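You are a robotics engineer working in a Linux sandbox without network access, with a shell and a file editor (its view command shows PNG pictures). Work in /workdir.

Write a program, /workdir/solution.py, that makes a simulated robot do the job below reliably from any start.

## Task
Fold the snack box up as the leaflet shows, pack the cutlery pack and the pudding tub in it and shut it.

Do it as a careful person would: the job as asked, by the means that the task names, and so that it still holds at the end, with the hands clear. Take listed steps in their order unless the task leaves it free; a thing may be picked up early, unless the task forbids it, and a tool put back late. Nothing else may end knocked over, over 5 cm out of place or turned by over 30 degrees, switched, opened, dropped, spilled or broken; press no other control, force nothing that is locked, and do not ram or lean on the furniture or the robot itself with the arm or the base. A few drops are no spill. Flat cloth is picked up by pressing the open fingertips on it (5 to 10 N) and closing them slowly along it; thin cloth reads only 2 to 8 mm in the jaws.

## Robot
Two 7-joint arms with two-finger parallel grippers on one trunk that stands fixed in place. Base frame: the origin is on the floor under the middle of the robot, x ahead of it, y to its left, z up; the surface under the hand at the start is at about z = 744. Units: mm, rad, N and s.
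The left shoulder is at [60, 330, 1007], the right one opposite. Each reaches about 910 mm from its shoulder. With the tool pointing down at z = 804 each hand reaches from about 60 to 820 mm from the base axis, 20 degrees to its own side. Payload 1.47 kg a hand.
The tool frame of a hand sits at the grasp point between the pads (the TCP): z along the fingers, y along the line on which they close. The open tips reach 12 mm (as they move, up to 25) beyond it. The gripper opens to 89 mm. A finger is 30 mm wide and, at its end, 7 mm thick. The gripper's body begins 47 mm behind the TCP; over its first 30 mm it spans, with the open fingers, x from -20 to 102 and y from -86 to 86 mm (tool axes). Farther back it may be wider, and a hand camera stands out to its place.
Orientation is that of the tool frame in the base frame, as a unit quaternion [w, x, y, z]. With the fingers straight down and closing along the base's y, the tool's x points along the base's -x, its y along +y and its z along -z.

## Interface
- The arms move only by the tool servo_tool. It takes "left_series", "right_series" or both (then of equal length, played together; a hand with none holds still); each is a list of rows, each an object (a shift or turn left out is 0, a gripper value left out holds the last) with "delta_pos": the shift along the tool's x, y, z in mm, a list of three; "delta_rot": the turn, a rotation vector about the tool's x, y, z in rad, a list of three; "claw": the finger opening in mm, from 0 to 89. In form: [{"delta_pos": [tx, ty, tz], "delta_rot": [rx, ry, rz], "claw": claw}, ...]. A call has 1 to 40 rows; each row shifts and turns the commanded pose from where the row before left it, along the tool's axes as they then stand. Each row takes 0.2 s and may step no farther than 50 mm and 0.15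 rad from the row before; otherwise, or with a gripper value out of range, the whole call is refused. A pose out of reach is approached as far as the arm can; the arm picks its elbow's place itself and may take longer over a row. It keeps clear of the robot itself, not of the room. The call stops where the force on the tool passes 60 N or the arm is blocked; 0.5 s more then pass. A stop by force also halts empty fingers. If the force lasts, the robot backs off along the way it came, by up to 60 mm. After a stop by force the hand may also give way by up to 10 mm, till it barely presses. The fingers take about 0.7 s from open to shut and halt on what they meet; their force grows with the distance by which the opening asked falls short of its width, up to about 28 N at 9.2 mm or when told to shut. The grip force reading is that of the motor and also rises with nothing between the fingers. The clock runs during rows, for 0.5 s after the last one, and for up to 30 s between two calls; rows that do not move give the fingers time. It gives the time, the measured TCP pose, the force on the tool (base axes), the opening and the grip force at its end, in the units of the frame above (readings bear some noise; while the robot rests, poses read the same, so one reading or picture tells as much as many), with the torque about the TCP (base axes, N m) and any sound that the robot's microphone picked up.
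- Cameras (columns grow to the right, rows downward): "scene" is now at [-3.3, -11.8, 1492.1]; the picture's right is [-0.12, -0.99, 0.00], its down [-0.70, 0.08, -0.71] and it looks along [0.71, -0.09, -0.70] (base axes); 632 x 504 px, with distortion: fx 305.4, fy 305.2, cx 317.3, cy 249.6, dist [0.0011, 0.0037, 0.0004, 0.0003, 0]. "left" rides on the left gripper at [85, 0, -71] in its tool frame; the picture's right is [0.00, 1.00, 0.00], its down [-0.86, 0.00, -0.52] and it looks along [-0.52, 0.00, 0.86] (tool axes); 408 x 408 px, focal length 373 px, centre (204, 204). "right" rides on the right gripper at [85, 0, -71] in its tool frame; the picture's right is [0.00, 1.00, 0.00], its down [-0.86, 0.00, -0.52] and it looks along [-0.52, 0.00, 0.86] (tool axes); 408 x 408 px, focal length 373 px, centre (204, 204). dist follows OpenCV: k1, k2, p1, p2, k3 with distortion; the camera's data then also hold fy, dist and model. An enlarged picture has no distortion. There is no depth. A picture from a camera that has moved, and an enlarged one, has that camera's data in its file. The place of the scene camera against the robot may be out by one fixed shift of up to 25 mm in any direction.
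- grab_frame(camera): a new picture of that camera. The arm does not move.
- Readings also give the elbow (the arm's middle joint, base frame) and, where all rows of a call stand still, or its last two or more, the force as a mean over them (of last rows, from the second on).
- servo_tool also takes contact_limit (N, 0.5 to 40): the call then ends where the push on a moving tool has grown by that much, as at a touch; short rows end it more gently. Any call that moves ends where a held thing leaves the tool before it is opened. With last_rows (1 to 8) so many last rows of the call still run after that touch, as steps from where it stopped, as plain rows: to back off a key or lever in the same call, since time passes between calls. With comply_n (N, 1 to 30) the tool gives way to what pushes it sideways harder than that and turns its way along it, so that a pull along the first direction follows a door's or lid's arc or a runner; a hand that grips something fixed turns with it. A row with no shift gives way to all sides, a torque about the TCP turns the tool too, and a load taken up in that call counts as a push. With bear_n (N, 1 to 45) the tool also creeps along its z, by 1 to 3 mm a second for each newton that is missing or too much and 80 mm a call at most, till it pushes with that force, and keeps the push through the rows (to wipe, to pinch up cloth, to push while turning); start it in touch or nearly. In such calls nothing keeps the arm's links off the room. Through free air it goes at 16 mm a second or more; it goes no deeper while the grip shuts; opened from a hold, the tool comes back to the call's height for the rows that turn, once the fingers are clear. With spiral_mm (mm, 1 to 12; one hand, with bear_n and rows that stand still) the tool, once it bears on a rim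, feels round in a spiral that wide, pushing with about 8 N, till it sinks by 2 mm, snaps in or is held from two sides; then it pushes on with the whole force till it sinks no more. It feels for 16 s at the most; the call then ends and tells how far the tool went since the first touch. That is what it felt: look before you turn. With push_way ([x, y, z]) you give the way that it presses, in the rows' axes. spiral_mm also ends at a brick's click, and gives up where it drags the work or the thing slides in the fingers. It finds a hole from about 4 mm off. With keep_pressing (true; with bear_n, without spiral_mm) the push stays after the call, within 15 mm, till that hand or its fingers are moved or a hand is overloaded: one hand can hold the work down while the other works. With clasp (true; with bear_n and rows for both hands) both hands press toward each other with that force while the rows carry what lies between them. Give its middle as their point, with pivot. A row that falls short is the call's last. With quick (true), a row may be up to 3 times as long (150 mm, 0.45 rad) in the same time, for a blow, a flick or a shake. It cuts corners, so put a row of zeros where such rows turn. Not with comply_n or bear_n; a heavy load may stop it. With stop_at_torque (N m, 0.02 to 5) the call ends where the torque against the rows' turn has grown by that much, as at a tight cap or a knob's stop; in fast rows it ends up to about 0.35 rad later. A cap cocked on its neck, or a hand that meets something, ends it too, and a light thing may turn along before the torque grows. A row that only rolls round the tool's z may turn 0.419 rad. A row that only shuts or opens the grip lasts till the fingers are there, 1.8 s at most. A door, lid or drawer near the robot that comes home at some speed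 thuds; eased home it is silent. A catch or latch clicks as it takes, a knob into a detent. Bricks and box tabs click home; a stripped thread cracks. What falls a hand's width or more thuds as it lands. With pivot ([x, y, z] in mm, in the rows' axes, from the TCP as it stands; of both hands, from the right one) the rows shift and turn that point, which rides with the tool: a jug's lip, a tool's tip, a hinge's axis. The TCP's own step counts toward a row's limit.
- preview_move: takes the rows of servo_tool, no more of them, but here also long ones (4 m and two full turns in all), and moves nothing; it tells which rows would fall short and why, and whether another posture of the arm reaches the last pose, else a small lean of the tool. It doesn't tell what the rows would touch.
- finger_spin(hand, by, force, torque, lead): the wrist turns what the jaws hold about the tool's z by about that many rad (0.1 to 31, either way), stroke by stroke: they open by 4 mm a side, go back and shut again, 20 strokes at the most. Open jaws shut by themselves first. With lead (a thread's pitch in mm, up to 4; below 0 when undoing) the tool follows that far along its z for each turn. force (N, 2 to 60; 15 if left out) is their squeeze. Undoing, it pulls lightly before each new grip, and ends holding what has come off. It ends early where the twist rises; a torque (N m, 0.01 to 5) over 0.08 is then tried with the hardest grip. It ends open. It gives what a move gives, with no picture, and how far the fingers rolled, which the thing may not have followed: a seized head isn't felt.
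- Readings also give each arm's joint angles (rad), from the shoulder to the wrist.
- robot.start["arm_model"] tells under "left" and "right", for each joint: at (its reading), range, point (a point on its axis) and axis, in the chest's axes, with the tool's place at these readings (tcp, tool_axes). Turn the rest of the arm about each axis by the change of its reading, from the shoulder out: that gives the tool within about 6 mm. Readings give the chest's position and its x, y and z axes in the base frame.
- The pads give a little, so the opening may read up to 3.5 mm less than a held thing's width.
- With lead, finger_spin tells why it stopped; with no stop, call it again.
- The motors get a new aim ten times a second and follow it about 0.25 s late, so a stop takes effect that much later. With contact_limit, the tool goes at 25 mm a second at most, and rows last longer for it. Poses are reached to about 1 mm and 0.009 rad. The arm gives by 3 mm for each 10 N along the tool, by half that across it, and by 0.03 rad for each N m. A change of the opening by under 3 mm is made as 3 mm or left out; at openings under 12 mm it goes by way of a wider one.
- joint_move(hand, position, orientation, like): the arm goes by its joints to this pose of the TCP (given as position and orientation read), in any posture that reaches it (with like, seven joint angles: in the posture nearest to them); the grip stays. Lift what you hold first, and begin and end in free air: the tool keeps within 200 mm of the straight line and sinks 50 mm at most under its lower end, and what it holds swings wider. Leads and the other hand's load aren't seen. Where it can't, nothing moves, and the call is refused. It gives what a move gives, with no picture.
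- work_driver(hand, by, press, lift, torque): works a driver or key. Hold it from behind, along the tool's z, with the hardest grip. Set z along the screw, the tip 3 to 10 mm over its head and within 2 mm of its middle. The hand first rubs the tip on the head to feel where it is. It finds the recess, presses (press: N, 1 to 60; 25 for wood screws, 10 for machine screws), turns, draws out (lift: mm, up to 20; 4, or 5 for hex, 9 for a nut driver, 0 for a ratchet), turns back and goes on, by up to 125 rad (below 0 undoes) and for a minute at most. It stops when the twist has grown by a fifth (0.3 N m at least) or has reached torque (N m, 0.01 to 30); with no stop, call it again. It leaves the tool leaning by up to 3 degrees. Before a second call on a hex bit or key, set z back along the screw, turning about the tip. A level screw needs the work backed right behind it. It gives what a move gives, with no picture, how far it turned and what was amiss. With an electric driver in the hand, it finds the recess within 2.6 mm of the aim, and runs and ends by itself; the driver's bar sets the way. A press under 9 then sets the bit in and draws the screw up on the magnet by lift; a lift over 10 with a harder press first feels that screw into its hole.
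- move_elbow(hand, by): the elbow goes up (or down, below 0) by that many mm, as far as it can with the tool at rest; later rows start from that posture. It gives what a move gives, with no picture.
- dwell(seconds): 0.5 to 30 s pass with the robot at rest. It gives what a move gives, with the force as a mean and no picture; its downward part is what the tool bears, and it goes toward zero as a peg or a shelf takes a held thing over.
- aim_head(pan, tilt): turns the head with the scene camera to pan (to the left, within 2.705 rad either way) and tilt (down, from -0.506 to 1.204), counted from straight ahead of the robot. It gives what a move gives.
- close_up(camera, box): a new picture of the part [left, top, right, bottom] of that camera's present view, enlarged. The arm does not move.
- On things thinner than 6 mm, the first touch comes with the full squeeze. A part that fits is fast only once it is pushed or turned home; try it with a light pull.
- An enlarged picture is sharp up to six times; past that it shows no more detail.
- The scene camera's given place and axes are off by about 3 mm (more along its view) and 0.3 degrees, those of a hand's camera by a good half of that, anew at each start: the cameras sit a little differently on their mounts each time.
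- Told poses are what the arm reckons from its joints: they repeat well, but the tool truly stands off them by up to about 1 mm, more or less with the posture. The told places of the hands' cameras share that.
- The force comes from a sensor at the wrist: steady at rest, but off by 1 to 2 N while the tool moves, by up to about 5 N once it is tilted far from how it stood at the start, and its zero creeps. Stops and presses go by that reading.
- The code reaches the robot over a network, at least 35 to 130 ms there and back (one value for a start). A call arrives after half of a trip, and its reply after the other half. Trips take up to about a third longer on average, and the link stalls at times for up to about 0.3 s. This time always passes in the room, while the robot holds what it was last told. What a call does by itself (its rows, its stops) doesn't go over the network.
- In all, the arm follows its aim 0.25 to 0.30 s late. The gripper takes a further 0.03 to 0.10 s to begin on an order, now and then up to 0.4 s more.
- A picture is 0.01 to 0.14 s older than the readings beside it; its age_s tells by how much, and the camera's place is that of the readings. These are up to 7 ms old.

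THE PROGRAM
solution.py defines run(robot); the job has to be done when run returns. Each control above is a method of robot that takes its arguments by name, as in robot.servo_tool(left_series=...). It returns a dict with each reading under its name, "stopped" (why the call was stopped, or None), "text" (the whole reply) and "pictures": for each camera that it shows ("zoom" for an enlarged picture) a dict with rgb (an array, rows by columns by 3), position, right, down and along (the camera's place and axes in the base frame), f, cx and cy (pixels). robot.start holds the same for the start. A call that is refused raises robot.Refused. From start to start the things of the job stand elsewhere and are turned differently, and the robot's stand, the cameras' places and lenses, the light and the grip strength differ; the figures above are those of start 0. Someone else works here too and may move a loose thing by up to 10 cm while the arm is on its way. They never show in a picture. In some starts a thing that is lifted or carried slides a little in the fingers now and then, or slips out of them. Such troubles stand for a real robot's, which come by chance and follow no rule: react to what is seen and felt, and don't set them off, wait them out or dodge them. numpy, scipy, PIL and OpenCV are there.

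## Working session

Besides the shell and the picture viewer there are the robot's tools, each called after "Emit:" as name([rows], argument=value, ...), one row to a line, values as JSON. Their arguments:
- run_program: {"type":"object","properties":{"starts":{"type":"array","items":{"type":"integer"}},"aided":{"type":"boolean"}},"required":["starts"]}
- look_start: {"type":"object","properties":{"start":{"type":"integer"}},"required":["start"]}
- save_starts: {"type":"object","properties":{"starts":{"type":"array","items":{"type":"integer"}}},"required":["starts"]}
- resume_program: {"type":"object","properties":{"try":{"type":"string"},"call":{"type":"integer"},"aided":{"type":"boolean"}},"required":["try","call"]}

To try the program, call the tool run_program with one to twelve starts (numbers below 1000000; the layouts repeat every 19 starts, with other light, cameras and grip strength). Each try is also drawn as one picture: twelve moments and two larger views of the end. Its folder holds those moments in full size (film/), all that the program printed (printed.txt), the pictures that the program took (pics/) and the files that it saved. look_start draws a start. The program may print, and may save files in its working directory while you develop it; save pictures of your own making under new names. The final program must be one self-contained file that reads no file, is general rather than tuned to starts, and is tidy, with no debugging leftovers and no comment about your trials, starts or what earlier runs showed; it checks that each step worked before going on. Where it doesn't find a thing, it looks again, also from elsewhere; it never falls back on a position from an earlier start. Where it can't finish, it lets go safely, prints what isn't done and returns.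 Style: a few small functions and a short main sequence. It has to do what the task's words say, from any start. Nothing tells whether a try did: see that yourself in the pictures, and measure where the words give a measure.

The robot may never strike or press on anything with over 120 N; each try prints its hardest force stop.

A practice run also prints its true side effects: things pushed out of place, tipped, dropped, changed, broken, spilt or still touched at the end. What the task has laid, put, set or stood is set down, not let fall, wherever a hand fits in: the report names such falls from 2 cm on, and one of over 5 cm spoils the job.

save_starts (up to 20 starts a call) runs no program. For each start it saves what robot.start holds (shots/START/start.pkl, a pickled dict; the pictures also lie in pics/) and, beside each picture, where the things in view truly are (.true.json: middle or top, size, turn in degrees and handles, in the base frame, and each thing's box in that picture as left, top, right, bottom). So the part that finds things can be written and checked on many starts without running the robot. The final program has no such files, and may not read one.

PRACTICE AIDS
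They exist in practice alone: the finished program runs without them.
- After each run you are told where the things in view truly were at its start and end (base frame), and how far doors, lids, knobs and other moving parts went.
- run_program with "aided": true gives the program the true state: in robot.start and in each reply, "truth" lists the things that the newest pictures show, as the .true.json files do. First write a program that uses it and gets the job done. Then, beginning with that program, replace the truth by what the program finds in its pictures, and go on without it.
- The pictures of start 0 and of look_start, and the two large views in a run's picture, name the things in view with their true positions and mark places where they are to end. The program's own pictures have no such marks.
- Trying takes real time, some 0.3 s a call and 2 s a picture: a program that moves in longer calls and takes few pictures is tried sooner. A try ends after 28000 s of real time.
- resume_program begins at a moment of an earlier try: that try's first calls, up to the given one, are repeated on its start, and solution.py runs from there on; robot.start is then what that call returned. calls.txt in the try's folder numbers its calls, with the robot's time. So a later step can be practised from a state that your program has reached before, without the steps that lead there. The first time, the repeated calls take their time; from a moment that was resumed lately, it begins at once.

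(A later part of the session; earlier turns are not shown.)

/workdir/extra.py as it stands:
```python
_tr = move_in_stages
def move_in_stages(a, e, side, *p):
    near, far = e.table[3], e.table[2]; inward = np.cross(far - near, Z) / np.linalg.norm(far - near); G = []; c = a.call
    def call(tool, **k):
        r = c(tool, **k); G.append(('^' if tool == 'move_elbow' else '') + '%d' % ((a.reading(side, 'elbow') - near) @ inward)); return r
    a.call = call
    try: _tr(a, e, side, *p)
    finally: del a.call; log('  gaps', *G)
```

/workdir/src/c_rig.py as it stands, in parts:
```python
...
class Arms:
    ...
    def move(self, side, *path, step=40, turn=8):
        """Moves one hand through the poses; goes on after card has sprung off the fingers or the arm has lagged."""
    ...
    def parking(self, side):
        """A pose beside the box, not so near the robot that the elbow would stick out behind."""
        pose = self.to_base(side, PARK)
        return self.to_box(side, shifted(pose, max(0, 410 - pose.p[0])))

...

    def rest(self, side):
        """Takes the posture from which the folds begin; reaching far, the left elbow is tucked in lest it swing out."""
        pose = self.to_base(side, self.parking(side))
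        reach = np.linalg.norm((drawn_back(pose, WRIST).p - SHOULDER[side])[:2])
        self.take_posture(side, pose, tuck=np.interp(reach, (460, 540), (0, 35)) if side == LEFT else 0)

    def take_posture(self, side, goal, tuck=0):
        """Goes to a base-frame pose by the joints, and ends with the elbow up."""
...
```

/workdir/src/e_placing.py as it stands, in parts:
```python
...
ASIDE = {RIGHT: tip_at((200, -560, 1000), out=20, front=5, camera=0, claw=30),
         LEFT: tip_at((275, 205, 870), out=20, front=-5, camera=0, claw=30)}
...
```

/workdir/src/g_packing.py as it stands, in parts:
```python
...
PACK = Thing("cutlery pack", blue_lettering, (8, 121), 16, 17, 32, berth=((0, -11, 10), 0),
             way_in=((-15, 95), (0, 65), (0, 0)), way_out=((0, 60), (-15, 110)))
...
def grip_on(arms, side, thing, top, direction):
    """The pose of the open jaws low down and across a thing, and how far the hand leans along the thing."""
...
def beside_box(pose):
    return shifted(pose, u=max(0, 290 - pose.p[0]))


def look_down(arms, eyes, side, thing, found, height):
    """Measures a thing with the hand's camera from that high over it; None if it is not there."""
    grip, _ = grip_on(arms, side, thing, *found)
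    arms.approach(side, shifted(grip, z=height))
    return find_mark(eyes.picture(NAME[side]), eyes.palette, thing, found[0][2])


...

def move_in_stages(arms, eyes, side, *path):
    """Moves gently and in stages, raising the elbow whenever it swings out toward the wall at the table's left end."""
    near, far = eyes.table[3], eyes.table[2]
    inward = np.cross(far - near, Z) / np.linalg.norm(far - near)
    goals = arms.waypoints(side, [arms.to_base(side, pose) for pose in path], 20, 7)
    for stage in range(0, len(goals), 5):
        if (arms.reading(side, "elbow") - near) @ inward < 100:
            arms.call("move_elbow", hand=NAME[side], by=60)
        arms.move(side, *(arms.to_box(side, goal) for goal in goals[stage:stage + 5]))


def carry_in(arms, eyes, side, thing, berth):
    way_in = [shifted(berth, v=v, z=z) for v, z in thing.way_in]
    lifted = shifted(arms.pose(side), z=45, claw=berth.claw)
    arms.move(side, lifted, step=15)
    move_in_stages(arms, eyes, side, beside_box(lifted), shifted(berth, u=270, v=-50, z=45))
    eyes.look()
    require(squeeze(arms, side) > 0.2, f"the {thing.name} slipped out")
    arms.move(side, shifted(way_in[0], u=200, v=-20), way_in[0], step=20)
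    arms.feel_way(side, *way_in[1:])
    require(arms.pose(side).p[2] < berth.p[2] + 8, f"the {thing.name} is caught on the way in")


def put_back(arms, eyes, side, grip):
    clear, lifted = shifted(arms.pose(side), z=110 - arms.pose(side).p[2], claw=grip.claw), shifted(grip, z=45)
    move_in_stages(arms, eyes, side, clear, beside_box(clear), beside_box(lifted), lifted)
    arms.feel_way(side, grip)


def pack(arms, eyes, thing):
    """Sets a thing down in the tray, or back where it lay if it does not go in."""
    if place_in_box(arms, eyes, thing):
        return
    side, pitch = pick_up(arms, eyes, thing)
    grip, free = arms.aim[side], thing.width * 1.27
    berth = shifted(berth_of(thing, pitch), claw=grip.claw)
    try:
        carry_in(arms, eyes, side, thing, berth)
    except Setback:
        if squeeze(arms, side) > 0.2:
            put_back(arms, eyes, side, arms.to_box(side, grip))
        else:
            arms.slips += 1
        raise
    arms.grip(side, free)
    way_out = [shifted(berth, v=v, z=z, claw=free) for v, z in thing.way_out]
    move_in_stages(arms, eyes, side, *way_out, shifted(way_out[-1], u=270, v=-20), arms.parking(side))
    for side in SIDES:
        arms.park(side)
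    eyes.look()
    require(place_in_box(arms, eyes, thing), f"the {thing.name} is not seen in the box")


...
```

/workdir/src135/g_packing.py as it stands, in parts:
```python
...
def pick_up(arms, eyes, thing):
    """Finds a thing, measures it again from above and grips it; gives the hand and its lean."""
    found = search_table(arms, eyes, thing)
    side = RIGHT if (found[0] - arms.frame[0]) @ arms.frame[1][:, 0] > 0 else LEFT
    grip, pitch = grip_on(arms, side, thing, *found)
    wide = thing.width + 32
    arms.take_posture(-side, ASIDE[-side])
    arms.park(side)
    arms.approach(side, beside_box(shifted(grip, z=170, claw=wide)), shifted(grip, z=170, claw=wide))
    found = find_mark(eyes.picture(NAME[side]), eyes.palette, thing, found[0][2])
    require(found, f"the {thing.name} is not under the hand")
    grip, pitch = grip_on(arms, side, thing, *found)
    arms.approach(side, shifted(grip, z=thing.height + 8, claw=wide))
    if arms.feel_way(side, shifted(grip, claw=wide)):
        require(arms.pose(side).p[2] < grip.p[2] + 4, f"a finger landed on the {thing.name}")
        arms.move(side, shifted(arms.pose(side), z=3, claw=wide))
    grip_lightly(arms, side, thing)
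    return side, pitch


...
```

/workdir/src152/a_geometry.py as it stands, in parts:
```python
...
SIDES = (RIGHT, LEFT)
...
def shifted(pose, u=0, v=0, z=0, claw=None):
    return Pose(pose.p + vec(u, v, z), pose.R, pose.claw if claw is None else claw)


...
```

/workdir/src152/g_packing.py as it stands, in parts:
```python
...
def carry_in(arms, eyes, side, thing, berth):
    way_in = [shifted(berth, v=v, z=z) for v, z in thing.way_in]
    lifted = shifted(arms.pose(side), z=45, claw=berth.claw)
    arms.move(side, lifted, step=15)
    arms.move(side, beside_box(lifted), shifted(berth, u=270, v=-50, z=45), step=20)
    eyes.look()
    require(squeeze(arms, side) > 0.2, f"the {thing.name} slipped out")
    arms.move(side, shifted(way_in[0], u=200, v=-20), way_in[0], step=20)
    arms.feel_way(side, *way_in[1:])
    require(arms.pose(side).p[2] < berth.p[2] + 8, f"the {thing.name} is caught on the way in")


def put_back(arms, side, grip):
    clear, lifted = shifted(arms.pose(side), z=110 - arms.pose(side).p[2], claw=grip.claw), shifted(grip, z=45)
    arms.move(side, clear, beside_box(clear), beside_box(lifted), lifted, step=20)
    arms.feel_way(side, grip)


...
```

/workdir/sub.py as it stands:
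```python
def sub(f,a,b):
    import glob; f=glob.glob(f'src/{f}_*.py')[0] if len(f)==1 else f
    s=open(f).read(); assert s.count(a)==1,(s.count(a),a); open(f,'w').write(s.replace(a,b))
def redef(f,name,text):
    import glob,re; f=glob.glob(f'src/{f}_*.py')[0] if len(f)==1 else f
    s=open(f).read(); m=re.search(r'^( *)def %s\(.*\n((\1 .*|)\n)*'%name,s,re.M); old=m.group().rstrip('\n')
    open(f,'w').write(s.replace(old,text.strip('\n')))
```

```bash
cd /workdir && python3 - <<'E'
from sub import *
redef('c','park','''
    def park(self, side, *path, tuck=0):
        self.move(side, *path, self.parking(side))
        self.rest(side, tuck)
''')
sub('c','def rest(self, side):','def rest(self, side, tuck=0):')
sub('c','tuck=np.interp(reach, (460, 540), (0, 35))','tuck=np.interp(reach, (460, 540), (tuck, 35))')
sub('g','''    grip, _ = grip_on(arms, side, thing, *found)
    arms.take_posture(-side, ASIDE[-side])
    arms.park(side)
''','''    grip, pitch = grip_on(arms, side, thing, *found)
    arms.take_posture(-side, ASIDE[-side])
    arms.park(side, tuck=min(35, 2 * pitch) if thing is PACK else 0)
''')
sub('g','''shifted(way_out[-1], u=270, v=-20), arms.parking(side))
    for side in SIDES:
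        arms.park(side)
''','''shifted(way_out[-1], u=270, v=-20, z=30))
    arms.rest(side)
    arms.park(-side)
''')
E
sh build.sh 14 152_start235 12; grep -n "tuck" src/c_rig.py src/g_packing.py | cut -c1-140
```

```text
#313 t=699 [12] pack the cutlery pack
src/c_rig.py:134:    def park(self, side, *path, tuck=0):
src/c_rig.py:136:        self.rest(side, tuck)
src/c_rig.py:138:    def rest(self, side, tuck=0):
src/c_rig.py:139:        """Takes the posture from which the folds begin; reaching far, the left elbow is tucked in lest it swing out."""
src/c_rig.py:142:        self.take_posture(side, pose, tuck=np.interp(reach, (460, 540), (tuck, 35)) if side == LEFT else 0)
src/c_rig.py:144:    def take_posture(self, side, goal, tuck=0):
src/c_rig.py:148:        like = np.radians([side * ahead + tuck, 10, -tuck, 120, tuck / 2, 50, roll])
src/g_packing.py:105:    arms.park(side, tuck=min(35, 2 * pitch) if thing is PACK else 0)
```

Emit:
resume_program(try="152_start235", call=313, aided=true)

```text
start 235: the program ran to its end; ended at 1021 s after 248 calls; force stops 0; side effects: none; picture: runs/154_start235/film.png
truly, at the start (base frame, mm): snack box middle [558.0, -281.0, 737.0], turned -85.0 degrees; cutlery pack middle [785.0, -23.0, 753.0], turned 150.0 degrees; snack box inside top [562.0, -280.0, 738.0], turned -85.0 degrees; pudding tub middle [649.0, -36.0, 763.0], turned 63.0 degrees; snack box left inner wall middle [540.0, -83.0, 737.0], turned to -0.0 degrees (shut 90.0, open 0.0); snack box left wall top middle [543.0, -116.0, 737.0], turned to -0.0 degrees (shut 90.0, open 0.0); snack box left outer wall middle [546.0, -149.0, 737.0], turned to -0.0 degrees (shut 90.0, open 0.0); snack box left front ear middle [459.0,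 -165.0, 737.0], turned to -0.0 degrees (shut 90.0, open 0.0); snack box left back ear middle [634.0, -149.0, 737.0], turned to -0.0 degrees (shut 90.0, open 0.0); white kitchen board middle [735.0, -42.0, 741.0], turned 62.0 degrees; snack box front wall middle [469.0, -289.0, 737.0], turned to -0.0 degrees (shut 90.0, open 0.0); snack box right front ear middle [481.0, -413.0, 737.0], turned to 0.0 degrees (shut 90.0, open 0.0); snack box left lid wing middle [726.0, -149.0, 737.0], turned to -0.1 degrees (shut 90.0, open 0.0); snack box right outer wall middle [570.0, -412.0, 737.0], turned to 0.0 degrees (shut 90.0, open 0.0); snack box right wall top middle [573.0, -445.0, 737.0], turned to -0.0 degrees (shut 90.0, open 0.0); snack box right inner wall middle [575.0, -478.0, 737.0], turned to -0.0 degrees (shut 90.0, open 0.0)
truly, at the end (base frame, mm): snack box middle [498.0, -251.0, 737.0], turned -96.0 degrees; cutlery pack middle [534.0, -255.0, 746.0], turned 87.0 degrees; snack box inside top [502.0, -251.0, 738.0], turned -96.0 degrees; pudding tub middle [493.0, -252.0, 756.0], turned 88.0 degrees; snack box left lid wing middle [569.0, -141.0, 858.0], turned to 0.7 degrees (shut 90.0, open 0.0); snack box right lid wing middle [547.0, -372.0, 858.0], turned to -0.2 degrees (shut 90.0, open 0.0); snack box left wall top middle [507.0, -152.0, 799.0], turned to 88.7 degrees (shut 90.0, open 0.0); snack box right wall top middle [488.0, -349.0, 799.0], turned to 88.9 degrees (shut 90.0, open 0.0); snack box left front ear middle [475.0, -149.0, 767.0], turned to 89.5 degrees (shut 90.0, open 0.0); snack box left outer wall middle [508.0, -150.0, 768.0], turned to 89.6 degrees (shut 90.0, open 0.0); snack box right outer wall middle [488.0, -351.0, 768.0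], turned to 89.6 degrees (shut 90.0, open 0.0); snack box right front ear middle [455.0, -346.0, 767.0], turned to 89.5 degrees (shut 90.0, open 0.0); snack box right inner wall middle [488.0, -346.0, 769.0], turned to 90.4 degrees (shut 90.0, open 0.0); snack box tuck flap middle [561.0, -257.0, 942.0], turned to -0.2 degrees (shut 90.0, open 0.0); snack box lid middle [558.0, -257.0, 856.0], turned to -1.0 degrees (shut 90.0, open 0.0); white kitchen board middle [741.0, -45.0, 740.0], turned 64.0 degrees
truly, parts that move: snack box left inner wall turns from 90 (shut) to 0 (open) degrees: -0 at the start, -0 to 90.8 on the way, 90.8 at the end; snack box left wall top turns from 90 (shut) to 0 (open) degrees: -0 at the start, -0 to 88.7 on the way, 88.7 at the end; snack box left outer wall turns from 90 (shut) to 0 (open) degrees: -0 at the start, -0 to 90.4 on the way, 89.6 at the end; snack box left front ear turns from 90 (shut) to 0 (open) degrees: -0 at the start, -0 to 90 on the way, 89.5 at the end; snack box left back ear turns from 90 (shut) to 0 (open) degrees: -0 at the start, -0 to -0 on the way, -0 at the end; snack box front wall turns from 90 (shut) to 0 (open) degrees: -0 at the start, -0 to 89.5 on the way, 89.4 at the end; snack box right front ear turns from 90 (shut) to 0 (open) degrees: 0 at the start, 0 to 89.5 on the way, 89.5 at the end; snack box left lid wing turns from 90 (shut) to 0 (open) degrees: -0.1 at the start, -0.1 to 0.7 on the way, 0.7 at the end
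```

```bash
cd /workdir; grep "gaps\|END\|!!\|stop\|squeeze" runs/154_start235/log.txt | cut -c1-150
```

```text
  gaps 157 129 107 96
  squeeze 1.23 Fz -1.40 at [ 12.  -0. -22.]
  gaps 192 148 110 88
  gaps 123 169 200
  squeeze 0.68 Fz -0.70 at [  0.   7. -14.]
  gaps 302 264 205 90 ^91 47
END #561 t=1020 move_in_stages+8=47 search_table+5=70 pick_up+5=70
```

```bash
cd /workdir && rm -f extra.py && python3 - <<'E'
from sub import *
s=open('src/g_packing.py').read(); a=s.index('def move_in_stages'); b=s.index('def carry_in'); open('src/g_packing.py','w').write(s[:a]+s[b:])
sub('g','move_in_stages(arms, eyes, side, beside_box(lifted), shifted(berth, u=270, v=-50, z=45))','arms.move(side, beside_box(lifted), shifted(berth, u=270, v=-50, z=45), step=20)')
sub('g','move_in_stages(arms, eyes, side, clear, beside_box(clear), beside_box(lifted), lifted)','arms.move(side, clear, beside_box(clear), beside_box(lifted), lifted, step=20)')
sub('g','move_in_stages(arms, eyes, side, *way_out, shifted(way_out[-1], u=270, v=-20, z=30))','arms.move(side, *way_out, shifted(berth, u=225, v=-70, z=150, claw=free), step=25)')
sub('g','def put_back(arms, eyes, side','def put_back(arms, side'); sub('g',' put_back(arms, eyes, side',' put_back(arms, side')
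E
diff src152/g_packing.py src/g_packing.py; awk 'length>120' src/*.py; sh build.sh; tail -1 solution.py
```

```text
103c103
<     grip, _ = grip_on(arms, side, thing, *found)
---
>     grip, pitch = grip_on(arms, side, thing, *found)
105c105
<     arms.park(side)
---
>     arms.park(side, tuck=min(35, 2 * pitch) if thing is PACK else 0)
161,163c161,163
<     arms.move(side, *way_out, shifted(way_out[-1], u=270, v=-20), step=25)
<     for side in SIDES:
<         arms.park(side)
---
>     arms.move(side, *way_out, shifted(berth, u=225, v=-70, z=150, claw=free), step=25)
>     arms.rest(side)
>     arms.park(-side)
UNTIL = 99
```

Emit:
run_program(starts=[233,224,235,239,244,246,247], aided=true)

```text
start 233: the program ran to its end; ended at 1166 s after 625 calls; force stops 0; side effects: none; picture: runs/155_start233/film.png
truly, at the start (base frame, mm): snack box middle [550.0, -377.0, 751.0], turned -106.0 degrees; cutlery pack middle [693.0, 66.0, 766.0], turned -81.0 degrees; snack box inside top [554.0, -379.0, 752.0], turned -106.0 degrees; pudding tub middle [788.0, -32.0, 776.0], turned -169.0 degrees; snack box right front ear middle [432.0, -473.0, 751.0], turned to -0.0 degrees (shut 90.0, open 0.0); snack box front wall middle [464.0, -353.0, 751.0], turned to 0.0 degrees (shut 90.0, open 0.0); snack box right outer wall middle [514.0, -504.0, 751.0], turned to -0.0 degrees (shut 90.0, open 0.0); snack box right wall top middle [505.0, -537.0, 751.0], turned to -0.0 degrees (shut 90.0, open 0.0); snack box right inner wall middle [496.0, -568.0, 751.0], turned to 0.0 degrees (shut 90.0, open 0.0); snack box right back ear middle [601.0, -521.0, 751.0], turned to 0.0 degrees (shut 90.0, open 0.0); snack box back wall middle [636.0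, -402.0, 751.0], turned to -0.0 degrees (shut 90.0, open 0.0); snack box left front ear middle [500.0, -234.0, 751.0], turned to -0.0 degrees (shut 90.0, open 0.0); snack box left outer wall middle [586.0, -251.0, 751.0], turned to -0.0 degrees (shut 90.0, open 0.0); snack box left inner wall middle [604.0, -187.0, 751.0], turned to 0.0 degrees (shut 90.0, open 0.0); snack box right lid wing middle [691.0, -538.0, 751.0], turned to 0.0 degrees (shut 90.0, open 0.0); snack box left wall top middle [595.0, -218.0, 751.0], turned to 0.0 degrees (shut 90.0, open 0.0)
truly, at the end (base frame, mm): snack box middle [570.0, -233.0, 751.0], turned -94.0 degrees; cutlery pack middle [604.0, -235.0, 760.0], turned -91.0 degrees; pudding tub middle [561.0, -231.0, 770.0], turned -149.0 degrees; snack box right wall top middle [563.0, -332.0, 813.0], turned to 88.9 degrees (shut 90.0, open 0.0); snack box left wall top middle [576.0, -135.0, 813.0], turned to 88.5 degrees (shut 90.0, open 0.0); snack box right outer wall middle [563.0, -334.0, 782.0], turned to 89.6 degrees (shut 90.0, open 0.0); snack box left outer wall middle [576.0, -133.0, 782.0], turned to 89.6 degrees (shut 90.0, open 0.0); snack box right inner wall middle [564.0, -329.0, 783.0], turned to 90.5 degrees (shut 90.0, open 0.0); snack box right lid wing middle [563.0, -323.0, 788.0], turned to 96.3 degrees (shut 90.0, open 0.0); snack box left lid wing middle [575.0, -143.0, 788.0], turned to 94.6 degrees (shut 90.0, open 0.0); white kitchen board middle [739.0, 40.0, 754.0], turned -169.0 degrees; snack box lid middle [570.0, -233.0, 811.0], turned to 91.0 degrees (shut 90.0, open 0.0); snack box front wall middle [511.0, -230.0, 782.0], turned to 89.4 degrees (shut 90.0, open 0.0); snack box tuck flap middle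 [513.0, -230.0, 781.0], turned to 88.6 degrees (shut 90.0, open 0.0); snack box back wall middle [627.0, -237.0, 782.0], turned to 91.0 degrees (shut 90.0, open 0.0)
truly, parts that move: snack box right front ear turns from 90 (shut) to 0 (open) degrees: -0 at the start, -4.1 to 164.5 on the way, 89.8 at the end; snack box front wall turns from 90 (shut) to 0 (open) degrees: 0 at the start, 0 to 139.6 on the way, 89.4 at the end; snack box right outer wall turns from 90 (shut) to 0 (open) degrees: -0 at the start, -0 to 90.7 on the way, 89.6 at the end; snack box right wall top turns from 90 (shut) to 0 (open) degrees: -0 at the start, -0 to 103.5 on the way, 88.9 at the end; snack box right inner wall turns from 90 (shut) to 0 (open) degrees: 0 at the start, 0 to 107.5 on the way, 90.5 at the end; snack box right back ear turns from 90 (shut) to 0 (open) degrees: 0 at the start, -1.3 to 159.7 on the way, 89.8 at the end; snack box back wall turns from 90 (shut) to 0 (open) degrees: -0 at the start, -0 to 92.9 on the way, 91 at the end; snack box left front ear turns from 90 (shut) to 0 (open) degrees: -0 at the start, -4.1 to 158.8 on the way, 89.5 at the end

start 224: the program ran to its end; ended at 1169 s after 618 calls; force stops 0; side effects: none; picture: runs/155_start224/film.png
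truly, at the start (base frame, mm): snack box middle [568.0, -64.0, 751.0], turned -82.0 degrees; cutlery pack middle [631.0, 383.0, 766.0], turned -27.0 degrees; snack box inside top [572.0, -63.0, 752.0], turned -82.0 degrees; pudding tub middle [767.0, 402.0, 776.0], turned -115.0 degrees; snack box front wall middle [479.0, -76.0, 751.0], turned to 0.0 degrees (shut 90.0, open 0.0); snack box right front ear middle [497.0, -199.0, 751.0], turned to -0.0 degrees (shut 90.0, open 0.0); snack box right outer wall middle [586.0, -194.0, 751.0], turned to 0.0 degrees (shut 90.0, open 0.0); snack box right wall top middle [590.0, -227.0, 751.0], turned to 0.0 degrees (shut 90.0, open 0.0); snack box left front ear middle [464.0, 48.0, 751.0], turned to -0.0 degrees (shut 90.0, open 0.0); snack box right inner wall middle [595.0, -260.0, 751.0], turned to 0.0 degrees (shut 90.0, open 0.0); snack box back wall middle [656.0, -52.0, 751.0], turned to -0.0 degrees (shut 90.0, open 0.0); snack box left outer wall middle [550.0, 67.0, 751.0], turned to -0.0 degrees (shut 90.0, open 0.0); snack box right back ear middle [672.0, -175.0, 751.0], turned to 0.0 degrees (shut 90.0, open 0.0); snack box left wall top middle [545.0, 100.0, 751.0], turned to 0.0 degrees (shut 90.0, open 0.0); snack box left back ear middle [638.0, 71.0, 751.0], turned to 0.0 degrees (shut 90.0, open 0.0); snack box left inner wall middle [541.0, 133.0, 751.0], turned to 0.0 degrees (shut 90.0, open 0.0)
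truly, at the end (base frame, mm): cutlery pack middle [638.0, -117.0, 760.0], turned -90.0 degrees; pudding tub middle [595.0, -116.0, 770.0], turned -126.0 degrees; snack box right wall top middle [596.0, -215.0, 813.0], turned to 88.2 degrees (shut 90.0, open 0.0); snack box left wall top middle [609.0, -18.0, 813.0], turned to 88.6 degrees (shut 90.0, open 0.0); snack box right outer wall middle [596.0, -218.0, 782.0], turned to 89.6 degrees (shut 90.0, open 0.0); snack box left outer wall middle [609.0, -16.0, 782.0], turned to 89.6 degrees (shut 90.0, open 0.0); snack box right inner wall middle [597.0, -213.0, 782.0], turned to 91.1 degrees (shut 90.0, open 0.0); snack box right lid wing middle [596.0, -207.0, 787.0], turned to 95.8 degrees (shut 90.0, open 0.0); snack box left inner wall middle [609.0, -21.0, 782.0], turned to 90.7 degrees (shut 90.0, open 0.0); snack box left lid wing middle [608.0, -26.0, 787.0], turned to 94.4 degrees (shut 90.0, open 0.0); white kitchen board middle [679.0, 404.0, 754.0], turned -115.0 degrees; snack box lid middle [603.0, -117.0, 811.0], turned to 91.0 degrees (shut 90.0, open 0.0); snack box front wall middle [544.0, -113.0, 781.0], turned to 89.4 degrees (shut 90.0, open 0.0); snack box tuck flap middle [546.0, -113.0, 781.0], turned to 88.6 degrees (shut 90.0, open 0.0); snack box back wall middle [660.0, -121.0, 782.0], turned to 91.0 degrees (shut 90.0, open 0.0)
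truly, parts that move: snack box front wall turns from 90 (shut) to 0 (open) degrees: 0 at the start, 0 to 139.8 on the way, 89.4 at the end; snack box right front ear turns from 90 (shut) to 0 (open) degrees: -0 at the start, -4.4 to 160.5 on the way, 89.5 at the end; snack box right outer wall turns from 90 (shut) to 0 (open) degrees: 0 at the start, 0 to 90.6 on the way, 89.6 at the end; snack box right wall top turns from 90 (shut) to 0 (open) degrees: 0 at the start, 0 to 103.4 on the way, 88.2 at the end; snack box left front ear turns from 90 (shut) to 0 (open) degrees: -0 at the start, -4.4 to 159.1 on the way, 89.5 at the end; snack box right inner wall turns from 90 (shut) to 0 (open) degrees: 0 at the start, 0 to 107 on the way, 91.1 at the end; snack box back wall turns from 90 (shut) to 0 (open) degrees: -0 at the start, -0 to 94.1 on the way, 91 at the end; snack box left outer wall turns from 90 (shut) to 0 (open) degrees: -0 at the start, -1.9 to 90.5 on the way, 89.6 at the end

start 235: the program ran to its end; ended at 1176 s after 610 calls; force stops 0; side effects: none; picture: runs/155_start235/film.png
truly, at the start (base frame, mm): snack box middle [558.0, -281.0, 737.0], turned -85.0 degrees; cutlery pack middle [785.0, -23.0, 753.0], turned 150.0 degrees; snack box inside top [562.0, -280.0, 738.0], turned -85.0 degrees; pudding tub middle [649.0, -36.0, 763.0], turned 63.0 degrees; snack box left inner wall middle [540.0, -83.0, 737.0], turned to -0.0 degrees (shut 90.0, open 0.0); snack box left wall top middle [543.0, -116.0, 737.0], turned to -0.0 degrees (shut 90.0, open 0.0); snack box left outer wall middle [546.0, -149.0, 737.0], turned to -0.0 degrees (shut 90.0, open 0.0); snack box left front ear middle [459.0, -165.0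, 737.0], turned to -0.0 degrees (shut 90.0, open 0.0); snack box left back ear middle [634.0, -149.0, 737.0], turned to -0.0 degrees (shut 90.0, open 0.0); white kitchen board middle [735.0, -42.0, 741.0], turned 62.0 degrees; snack box front wall middle [469.0, -289.0, 737.0], turned to -0.0 degrees (shut 90.0, open 0.0); snack box right front ear middle [481.0, -413.0, 737.0], turned to 0.0 degrees (shut 90.0, open 0.0); snack box left lid wing middle [726.0, -149.0, 737.0], turned to -0.1 degrees (shut 90.0, open 0.0); snack box right outer wall middle [570.0, -412.0, 737.0], turned to 0.0 degrees (shut 90.0, open 0.0); snack box right wall top middle [573.0, -445.0, 737.0], turned to -0.0 degrees (shut 90.0, open 0.0); snack box right inner wall middle [575.0, -478.0, 737.0], turned to -0.0 degrees (shut 90.0, open 0.0)
truly, at the end (base frame, mm): snack box middle [505.0, -242.0, 737.0], turned -96.0 degrees; cutlery pack middle [541.0, -245.0, 746.0], turned 86.0 degrees; pudding tub middle [497.0, -241.0, 756.0], turned 90.0 degrees; snack box left wall top middle [516.0, -144.0, 799.0], turned to 88.6 degrees (shut 90.0, open 0.0); snack box right wall top middle [494.0, -340.0, 799.0], turned to 88.9 degrees (shut 90.0, open 0.0); snack box left outer wall middle [517.0, -142.0, 768.0], turned to 89.6 degrees (shut 90.0, open 0.0); snack box right outer wall middle [494.0, -342.0, 768.0], turned to 89.6 degrees (shut 90.0, open 0.0); snack box left lid wing middle [515.0, -152.0, 774.0], turned to 95.1 degrees (shut 90.0, open 0.0); snack box right inner wall middle [495.0, -337.0, 769.0], turned to 90.4 degrees (shut 90.0, open 0.0); snack box right lid wing middle [495.0, -332.0, 774.0], turned to 94.7 degrees (shut 90.0, open 0.0); snack box lid middle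 [505.0, -242.0, 797.0], turned to 91.0 degrees (shut 90.0, open 0.0); white kitchen board middle [741.0, -47.0, 740.0], turned 64.0 degrees; snack box front wall middle [447.0, -235.0, 768.0], turned to 89.4 degrees (shut 90.0, open 0.0); snack box tuck flap middle [449.0, -236.0, 767.0], turned to 88.6 degrees (shut 90.0, open 0.0); snack box back wall middle [563.0, -249.0, 768.0], turned to 91.0 degrees (shut 90.0, open 0.0)
truly, parts that move: snack box left inner wall turns from 90 (shut) to 0 (open) degrees: -0 at the start, -0.2 to 106 on the way, 90.8 at the end; snack box left wall top turns from 90 (shut) to 0 (open) degrees: -0 at the start, -0.3 to 103.3 on the way, 88.6 at the end; snack box left outer wall turns from 90 (shut) to 0 (open) degrees: -0 at the start, -3.4 to 90.5 on the way, 89.6 at the end; snack box left front ear turns from 90 (shut) to 0 (open) degrees: -0 at the start, -16.8 to 158.8 on the way, 89.5 at the end; snack box left back ear turns from 90 (shut) to 0 (open) degrees: -0 at the start, -13.5 to 156 on the way, 89.5 at the end; snack box front wall turns from 90 (shut) to 0 (open) degrees: -0 at the start, -0 to 145.4 on the way, 89.4 at the end; snack box right front ear turns from 90 (shut) to 0 (open) degrees: 0 at the start, -16.8 to 159 on the way, 89.7 at the end; snack box left lid wing turns from 90 (shut) to 0 (open) degrees: -0.1 at the start, -0.1 to 159.4 on the way, 95.1 at the end

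start 239: the program ran to its end; ended at 1592 s after 962 calls; force stops 0; side effects: none; picture: runs/155_start239/film.png
truly, at the start (base frame, mm): snack box middle [315.0, -558.0, 750.0], turned -83.0 degrees; cutlery pack middle [599.0, -169.0, 765.0], turned 78.0 degrees; snack box inside top [319.0, -557.0, 751.0], turned -83.0 degrees; pudding tub middle [544.0, -43.0, 775.0], turned -10.0 degrees; snack box back wall middle [404.0, -546.0, 750.0], turned to -0.0 degrees (shut 90.0, open 0.0); snack box left back ear middle [386.0, -423.0, 750.0], turned to 0.0 degrees (shut 90.0, open 0.0); snack box lid middle [491.0, -535.0, 750.0], turned to 0.0 degrees (shut 90.0, open 0.0); snack box right back ear middle [418.0, -670.0, 750.0], turned to 0.0 degrees (shut 90.0, open 0.0); snack box left outer wall middle [298.0, -427.0, 750.0], turned to -0.0 degrees (shut 90.0, open 0.0); snack box right outer wall middle [332.0, -689.0, 750.0], turned to -0.0 degrees (shut 90.0, open 0.0); snack box left lid wing middle [478.0, -420.0, 750.0], turned to 0.0 degrees (shut 90.0, open 0.0); snack box left wall top middle [294.0, -394.0, 750.0], turned to 0.0 degrees (shut 90.0, open 0.0); snack box right lid wing middle [507.0, -650.0, 750.0], turned to 0.0 degrees (shut 90.0, open 0.0); snack box right wall top middle [336.0, -722.0, 750.0], turned to -0.0 degrees (shut 90.0, open 0.0); snack box left inner wall middle [290.0, -361.0, 750.0], turned to 0.0 degrees (shut 90.0, open 0.0); snack box tuck flap middle [576.0, -524.0, 750.0], turned to -0.0 degrees (shut 90.0, open 0.0)
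truly, at the end (base frame, mm): snack box middle [390.0, -344.0, 750.0], turned -94.0 degrees; cutlery pack middle [425.0, -343.0, 759.0], turned 88.0 degrees; pudding tub middle [378.0, -341.0, 769.0], turned 30.0 degrees; snack box right wall top middle [383.0, -442.0, 812.0], turned to 88.2 degrees (shut 90.0, open 0.0); snack box left wall top middle [398.0, -245.0, 812.0], turned to 88.4 degrees (shut 90.0, open 0.0); snack box right outer wall middle [383.0, -445.0, 781.0], turned to 89.6 degrees (shut 90.0, open 0.0); snack box right inner wall middle [383.0, -439.0, 781.0], turned to 91.1 degrees (shut 90.0, open 0.0); snack box right lid wing middle [383.0, -434.0, 786.0], turned to 96.1 degrees (shut 90.0, open 0.0); snack box left outer wall middle [398.0, -243.0, 781.0], turned to 89.6 degrees (shut 90.0, open 0.0); snack box left lid wing middle [396.0, -254.0, 786.0], turned to 95.0 degrees (shut 90.0, open 0.0); white kitchen board middle [565.0, -128.0, 753.0], turned -10.0 degrees; leaflet middle [707.0, -647.0, 881.0], turned -104.0 degrees; snack box lid middle [390.0, -344.0, 810.0], turned to 90.9 degrees (shut 90.0, open 0.0); snack box back wall middle [448.0, -348.0, 781.0], turned to 91.1 degrees (shut 90.0, open 0.0); snack box front wall middle [332.0, -340.0, 780.0], turned to 89.3 degrees (shut 90.0, open 0.0); snack box tuck flap middle [334.0, -340.0, 780.0], turned to 88.7 degrees (shut 90.0, open 0.0)
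truly, parts that move: snack box back wall turns from 90 (shut) to 0 (open) degrees: -0 at the start, -0 to 91.2 on the way, 91.1 at the end; snack box left back ear turns from 90 (shut) to 0 (open) degrees: 0 at the start, -13.2 to 149.9 on the way, 89.5 at the end; snack box lid turns from 90 (shut) to 0 (open) degrees: 0 at the start, -3 to 91 on the way, 90.9 at the end; snack box right back ear turns from 90 (shut) to 0 (open) degrees: 0 at the start, -1.2 to 156.1 on the way, 89.5 at the end; snack box left outer wall turns from 90 (shut) to 0 (open) degrees: -0 at the start, -0.3 to 90.5 on the way, 89.6 at the end; snack box right outer wall turns from 90 (shut) to 0 (open) degrees: -0 at the start, -0.4 to 91 on the way, 89.6 at the end; snack box left lid wing turns from 90 (shut) to 0 (open) degrees: 0 at the start, 0 to 159.3 on the way, 95 at the end; snack box left wall top turns from 90 (shut) to 0 (open) degrees: 0 at the start, -0.6 to 100.9 on the way, 88.4 at the end
Trying to lock the right wall: the tabs did not click.
Trying to pack the pudding tub: the pudding tub slipped out.

start 244: the program ran to its end; ended at 1144 s after 569 calls; force stops 0; side effects: none; picture: runs/155_start244/film.png
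truly, at the start (base frame, mm): snack box middle [620.0, -347.0, 744.0], turned -43.0 degrees; cutlery pack middle [705.0, 94.0, 760.0], turned -96.0 degrees; snack box inside top [623.0, -344.0, 745.0], turned -43.0 degrees; pudding tub middle [771.0, -26.0, 769.0], turned 176.0 degrees; snack box left front ear middle [469.0, -327.0, 744.0], turned to -0.0 degrees (shut 90.0, open 0.0); snack box front wall middle [559.0, -413.0, 744.0], turned to 0.0 degrees (shut 90.0, open 0.0); snack box left outer wall middle [523.0, -258.0, 744.0], turned to -0.0 degrees (shut 90.0, open 0.0); snack box left wall top middle [498.0, -235.0, 744.0], turned to -0.0 degrees (shut 90.0, open 0.0); snack box left inner wall middle [474.0, -213.0, 744.0], turned to -0.0 degrees (shut 90.0, open 0.0); snack box left lid wing middle [656.0, -137.0, 744.0], turned to 0.0 degrees (shut 90.0, open 0.0); snack box right front ear middle [652.0, -496.0, 744.0], turned to -0.0 degrees (shut 90.0, open 0.0); white kitchen board middle [742.0, 56.0, 747.0], turned 176.0 degrees; snack box left back ear middle [588.0, -198.0, 744.0], turned to 0.0 degrees (shut 90.0, open 0.0); snack box back wall middle [681.0, -281.0, 744.0], turned to -0.0 degrees (shut 90.0, open 0.0); snack box right outer wall middle [717.0, -437.0, 744.0], turned to -0.0 degrees (shut 90.0, open 0.0); snack box right wall top middle [741.0, -459.0, 744.0], turned to -0.0 degrees (shut 90.0, open 0.0)
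truly, at the end (base frame, mm): snack box middle [556.0, -245.0, 744.0], turned -93.0 degrees; cutlery pack middle [593.0, -249.0, 754.0], turned -90.0 degrees; pudding tub middle [551.0, -248.0, 763.0], turned -159.0 degrees; snack box left wall top middle [561.0, -147.0, 806.0], turned to 88.5 degrees (shut 90.0, open 0.0); snack box right wall top middle [552.0, -344.0, 806.0], turned to 89.1 degrees (shut 90.0, open 0.0); snack box left outer wall middle [561.0, -144.0, 775.0], turned to 89.6 degrees (shut 90.0, open 0.0); snack box right outer wall middle [551.0, -346.0, 775.0], turned to 89.6 degrees (shut 90.0, open 0.0); snack box left lid wing middle [560.0, -155.0, 781.0], turned to 95.9 degrees (shut 90.0, open 0.0); snack box right inner wall middle [552.0, -341.0, 776.0], turned to 90.2 degrees (shut 90.0, open 0.0); snack box right lid wing middle [551.0, -336.0, 781.0], turned to 93.7 degrees (shut 90.0, open 0.0); white kitchen board middle [742.0, 56.0, 747.0], turned 176.0 degrees; snack box lid middle [556.0, -245.0, 804.0], turned to 91.0 degrees (shut 90.0, open 0.0); snack box front wall middle [497.0, -243.0, 775.0], turned to 89.4 degrees (shut 90.0, open 0.0); snack box tuck flap middle [499.0, -243.0, 774.0], turned to 88.6 degrees (shut 90.0, open 0.0); snack box back wall middle [614.0, -248.0, 775.0], turned to 91.0 degrees (shut 90.0, open 0.0)
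truly, parts that move: snack box left front ear turns from 90 (shut) to 0 (open) degrees: -0 at the start, -5.1 to 160.5 on the way, 89.5 at the end; snack box front wall turns from 90 (shut) to 0 (open) degrees: 0 at the start, 0 to 140.3 on the way, 89.4 at the end; snack box left outer wall turns from 90 (shut) to 0 (open) degrees: -0 at the start, -3 to 90.6 on the way, 89.6 at the end; snack box left wall top turns from 90 (shut) to 0 (open) degrees: -0 at the start, -0.3 to 103.2 on the way, 88.5 at the end; snack box left inner wall turns from 90 (shut) to 0 (open) degrees: -0 at the start, -0.2 to 106.9 on the way, 90.8 at the end; snack box left lid wing turns from 90 (shut) to 0 (open) degrees: 0 at the start, 0 to 160.7 on the way, 95.9 at the end; snack box right front ear turns from 90 (shut) to 0 (open) degrees: -0 at the start, -5.1 to 157.4 on the way, 89.5 at the end; snack box left back ear turns from 90 (shut) to 0 (open) degrees: 0 at the start, -10.8 to 158 on the way, 89.5 at the end

start 246: the program ran to its end; ended at 1201 s after 637 calls; force stops 0; side effects: none; picture: runs/155_start246/film.png
truly, at the start (base frame, mm): snack box middle [558.0, -193.0, 742.0], turned -101.0 degrees; cutlery pack middle [705.0, 44.0, 759.0], turned -7.0 degrees; snack box inside top [562.0, -194.0, 743.0], turned -101.0 degrees; pudding tub middle [826.0, 109.0, 768.0], turned -95.0 degrees; snack box front wall middle [470.0, -176.0, 742.0], turned to -0.0 degrees (shut 90.0, open 0.0); snack box right front ear middle [448.0, -298.0, 742.0], turned to -0.0 degrees (shut 90.0, open 0.0); snack box left front ear middle [495.0, -54.0, 742.0], turned to 0.0 degrees (shut 90.0, open 0.0); snack box right outer wall middle [533.0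, -322.0, 742.0], turned to 0.0 degrees (shut 90.0, open 0.0); snack box right wall top middle [527.0, -355.0, 742.0], turned to -0.0 degrees (shut 90.0, open 0.0); snack box left inner wall middle [595.0, 2.0, 742.0], turned to -0.1 degrees (shut 90.0, open 0.0); snack box left outer wall middle [583.0, -63.0, 742.0], turned to 0.1 degrees (shut 90.0, open 0.0); snack box right inner wall middle [520.0, -387.0, 742.0], turned to -0.0 degrees (shut 90.0, open 0.0); snack box back wall middle [646.0, -210.0, 742.0], turned to 0.0 degrees (shut 90.0, open 0.0); snack box left wall top middle [589.0, -30.0, 742.0], turned to -0.2 degrees (shut 90.0, open 0.0); snack box right back ear middle [621.0, -332.0, 742.0], turned to 0.0 degrees (shut 90.0, open 0.0); snack box left back ear middle [668.0, -87.0, 742.0], turned to 0.0 degrees (shut 90.0, open 0.0)
truly, at the end (base frame, mm): snack box middle [523.0, -235.0, 742.0], turned -100.0 degrees; cutlery pack middle [560.0, -245.0, 751.0], turned -98.0 degrees; pudding tub middle [519.0, -236.0, 761.0], turned -89.0 degrees; snack box left wall top middle [539.0, -138.0, 804.0], turned to 88.7 degrees (shut 90.0, open 0.0); snack box right wall top middle [506.0, -333.0, 804.0], turned to 88.5 degrees (shut 90.0, open 0.0); snack box left outer wall middle [539.0, -136.0, 773.0], turned to 89.6 degrees (shut 90.0, open 0.0); snack box right outer wall middle [506.0, -335.0, 773.0], turned to 89.6 degrees (shut 90.0, open 0.0); snack box left lid wing middle [537.0, -146.0, 779.0], turned to 95.8 degrees (shut 90.0, open 0.0); snack box right inner wall middle [507.0, -330.0, 774.0], turned to 90.8 degrees (shut 90.0, open 0.0); snack box right lid wing middle [507.0, -325.0, 779.0], turned to 93.7 degrees (shut 90.0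, open 0.0); white kitchen board middle [745.0, 86.0, 745.0], turned -96.0 degrees; snack box lid middle [523.0, -235.0, 802.0], turned to 90.9 degrees (shut 90.0, open 0.0); snack box front wall middle [464.0, -225.0, 773.0], turned to 89.3 degrees (shut 90.0, open 0.0); snack box tuck flap middle [466.0, -226.0, 772.0], turned to 88.7 degrees (shut 90.0, open 0.0); snack box back wall middle [580.0, -245.0, 773.0], turned to 91.0 degrees (shut 90.0, open 0.0)
truly, parts that move: snack box front wall turns from 90 (shut) to 0 (open) degrees: -0 at the start, -0 to 148.4 on the way, 89.3 at the end; snack box right front ear turns from 90 (shut) to 0 (open) degrees: -0 at the start, -25.8 to 154.2 on the way, 89.6 at the end; snack box left front ear turns from 90 (shut) to 0 (open) degrees: 0 at the start, -25.8 to 164 on the way, 89.6 at the end; snack box right outer wall turns from 90 (shut) to 0 (open) degrees: 0 at the start, 0 to 90.5 on the way, 89.6 at the end; snack box right wall top turns from 90 (shut) to 0 (open) degrees: -0 at the start, -0 to 103.6 on the way, 88.5 at the end; snack box left inner wall turns from 90 (shut) to 0 (open) degrees: -0.1 at the start, -0.3 to 107.4 on the way, 90.6 at the end; snack box left outer wall turns from 90 (shut) to 0 (open) degrees: 0.1 at the start, -1.5 to 90.6 on the way, 89.6 at the end; snack box right inner wall turns from 90 (shut) to 0 (open) degrees: -0 at the start, -0 to 106.6 on the way, 90.8 at the end

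start 247: the program ran to its end; ended at 1196 s after 634 calls; force stops 0; side effects: none; picture: runs/155_start247/film.png
truly, at the start (base frame, mm): snack box middle [567.0, -161.0, 745.0], turned -94.0 degrees; cutlery pack middle [766.0, 165.0, 762.0], turned -161.0 degrees; snack box inside top [571.0, -162.0, 746.0], turned -94.0 degrees; pudding tub middle [685.0, 54.0, 772.0], turned 111.0 degrees; snack box left front ear middle [489.0, -31.0, 746.0], turned to -0.0 degrees (shut 90.0, open 0.0); snack box left inner wall middle [582.0, 36.0, 745.0], turned to 0.0 degrees (shut 90.0, open 0.0); snack box left wall top middle [580.0, 3.0, 745.0], turned to -0.1 degrees (shut 90.0, open 0.0); snack box left outer wall middle [577.0, -30.0, 745.0], turned to -0.0 degrees (shut 90.0, open 0.0); snack box front wall middle [478.0, -154.0, 746.0], turned to -0.0 degrees (shut 90.0, open 0.0); snack box right front ear middle [469.0, -279.0, 746.0], turned to -0.0 degrees (shut 90.0, open 0.0); snack box right outer wall middle [556.0, -293.0, 745.0], turned to 0.0 degrees (shut 90.0, open 0.0); snack box left back ear middle [664.0, -44.0, 745.0], turned to 0.0 degrees (shut 90.0, open 0.0); snack box right wall top middle [554.0, -326.0, 746.0], turned to -0.0 degrees (shut 90.0, open 0.0); snack box right inner wall middle [551.0, -359.0, 746.0], turned to -0.0 degrees (shut 90.0, open 0.0); white kitchen board middle [747.0, 115.0, 749.0], turned 111.0 degrees; snack box back wall middle [656.0, -168.0, 745.0], turned to 0.1 degrees (shut 90.0, open 0.0)
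truly, at the end (base frame, mm): snack box middle [542.0, -217.0, 745.0], turned -96.0 degrees; cutlery pack middle [577.0, -219.0, 755.0], turned 87.0 degrees; pudding tub middle [535.0, -218.0, 764.0], turned 131.0 degrees; snack box left wall top middle [551.0, -119.0, 807.0], turned to 88.8 degrees (shut 90.0, open 0.0); snack box right wall top middle [532.0, -315.0, 807.0], turned to 88.4 degrees (shut 90.0, open 0.0); snack box left outer wall middle [552.0, -116.0, 777.0], turned to 89.6 degrees (shut 90.0, open 0.0); snack box right outer wall middle [532.0, -317.0, 777.0], turned to 89.6 degrees (shut 90.0, open 0.0); snack box right inner wall middle [533.0, -312.0, 777.0], turned to 90.9 degrees (shut 90.0, open 0.0); snack box left lid wing middle [550.0, -127.0, 782.0], turned to 95.2 degrees (shut 90.0, open 0.0); snack box right lid wing middle [533.0, -307.0, 782.0], turned to 95.3 degrees (shut 90.0, open 0.0); white kitchen board middle [737.0, 122.0, 748.0], turned 109.0 degrees; snack box lid middle [542.0, -217.0, 805.0], turned to 91.0 degrees (shut 90.0, open 0.0); snack box front wall middle [483.0, -211.0, 776.0], turned to 89.4 degrees (shut 90.0, open 0.0); snack box tuck flap middle [485.0, -211.0, 775.0], turned to 88.6 degrees (shut 90.0, open 0.0); snack box back wall middle [600.0, -222.0, 776.0], turned to 91.0 degrees (shut 90.0, open 0.0); yellow teacloth middle [649.0, -842.0, 770.0], its own corners [[660.0, -813.0, 745.0], [729.0, -906.0, 745.0], [692.0, -794.0, 745.0], [535.0, -826.0, 745.0]], 17% lying open
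truly, parts that move: snack box left front ear turns from 90 (shut) to 0 (open) degrees: -0 at the start, -8.5 to 161.3 on the way, 90 at the end; snack box left inner wall turns from 90 (shut) to 0 (open) degrees: 0 at the start, -0.3 to 106.7 on the way, 90.8 at the end; snack box left wall top turns from 90 (shut) to 0 (open) degrees: -0.1 at the start, -0.3 to 103.1 on the way, 88.8 at the end; snack box left outer wall turns from 90 (shut) to 0 (open) degrees: -0 at the start, -2 to 90.6 on the way, 89.6 at the end; snack box front wall turns from 90 (shut) to 0 (open) degrees: -0 at the start, -0 to 142.1 on the way, 89.4 at the end; snack box right front ear turns from 90 (shut) to 0 (open) degrees: -0 at the start, -8.5 to 157.5 on the way, 89.8 at the end; snack box right outer wall turns from 90 (shut) to 0 (open) degrees: 0 at the start, 0 to 90.5 on the way, 89.6 at the end; snack box left back ear turns from 90 (shut) to 0 (open) degrees: 0 at the start, -10.5 to 158.4 on the way, 90 at the end
```

```bash
cd /workdir && cat src/[a-y]_*.py > solution.py && python3 -c "import solution" && awk 'length>120' solution.py | wc -l && wc -l solution.py && cp solution.py final156.py && rm -rf src156 && cp -r src src156 && ls src && grep "END\|!!\|short#" runs/155_*/log.txt | head -40
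```

```text
0
1532 solution.py
a_geometry.py
b_vision.py
c_rig.py
d_eyes.py
e_placing.py
f_tray.py
g_packing.py
h_lid.py
i_main.py
runs/155_start224/log.txt:END #618 t=1169 calibrate+4=145 calibrate+6=147 clear_view+2=147
runs/155_start233/log.txt:END #625 t=1166 calibrate+4=100 calibrate+6=100 clear_view+2=100
runs/155_start235/log.txt:END #610 t=1176 calibrate+4=69 calibrate+6=69 clear_view+2=69
runs/155_start239/log.txt:!! the tabs did not click.
runs/155_start239/log.txt:!! the pudding tub slipped out.
runs/155_start239/log.txt:END #962 t=1592 carry_in+3=103 look_down+3=106 pick_up+7=107
runs/155_start244/log.txt:END #569 t=1144 calibrate+4=78 calibrate+6=78 clear_view+2=78
runs/155_start246/log.txt:END #637 t=1201 calibrate+4=133 calibrate+6=133 clear_view+2=133
runs/155_start247/log.txt:END #634 t=1196 fold_wing+9=202 feel_table+4=206 feel_table+5=206
```

```bash
cd /workdir && cmp solution.py final156.py && cat src/[a-y]_*.py | cmp - solution.py && echo same && grep -n "truth\|open(\|pickle\|import " solution.py; ls runs | tail -5
```

```text
same
7:import itertools
8:import math
9:import re
10:from collections import namedtuple
11:from contextlib import suppress
13:import cv2
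14:import numpy as np
15:from scipy.ndimage import map_coordinates
16:from scipy.spatial.transform import Rotation
155_start235
155_start239
155_start244
155_start246
155_start247
```

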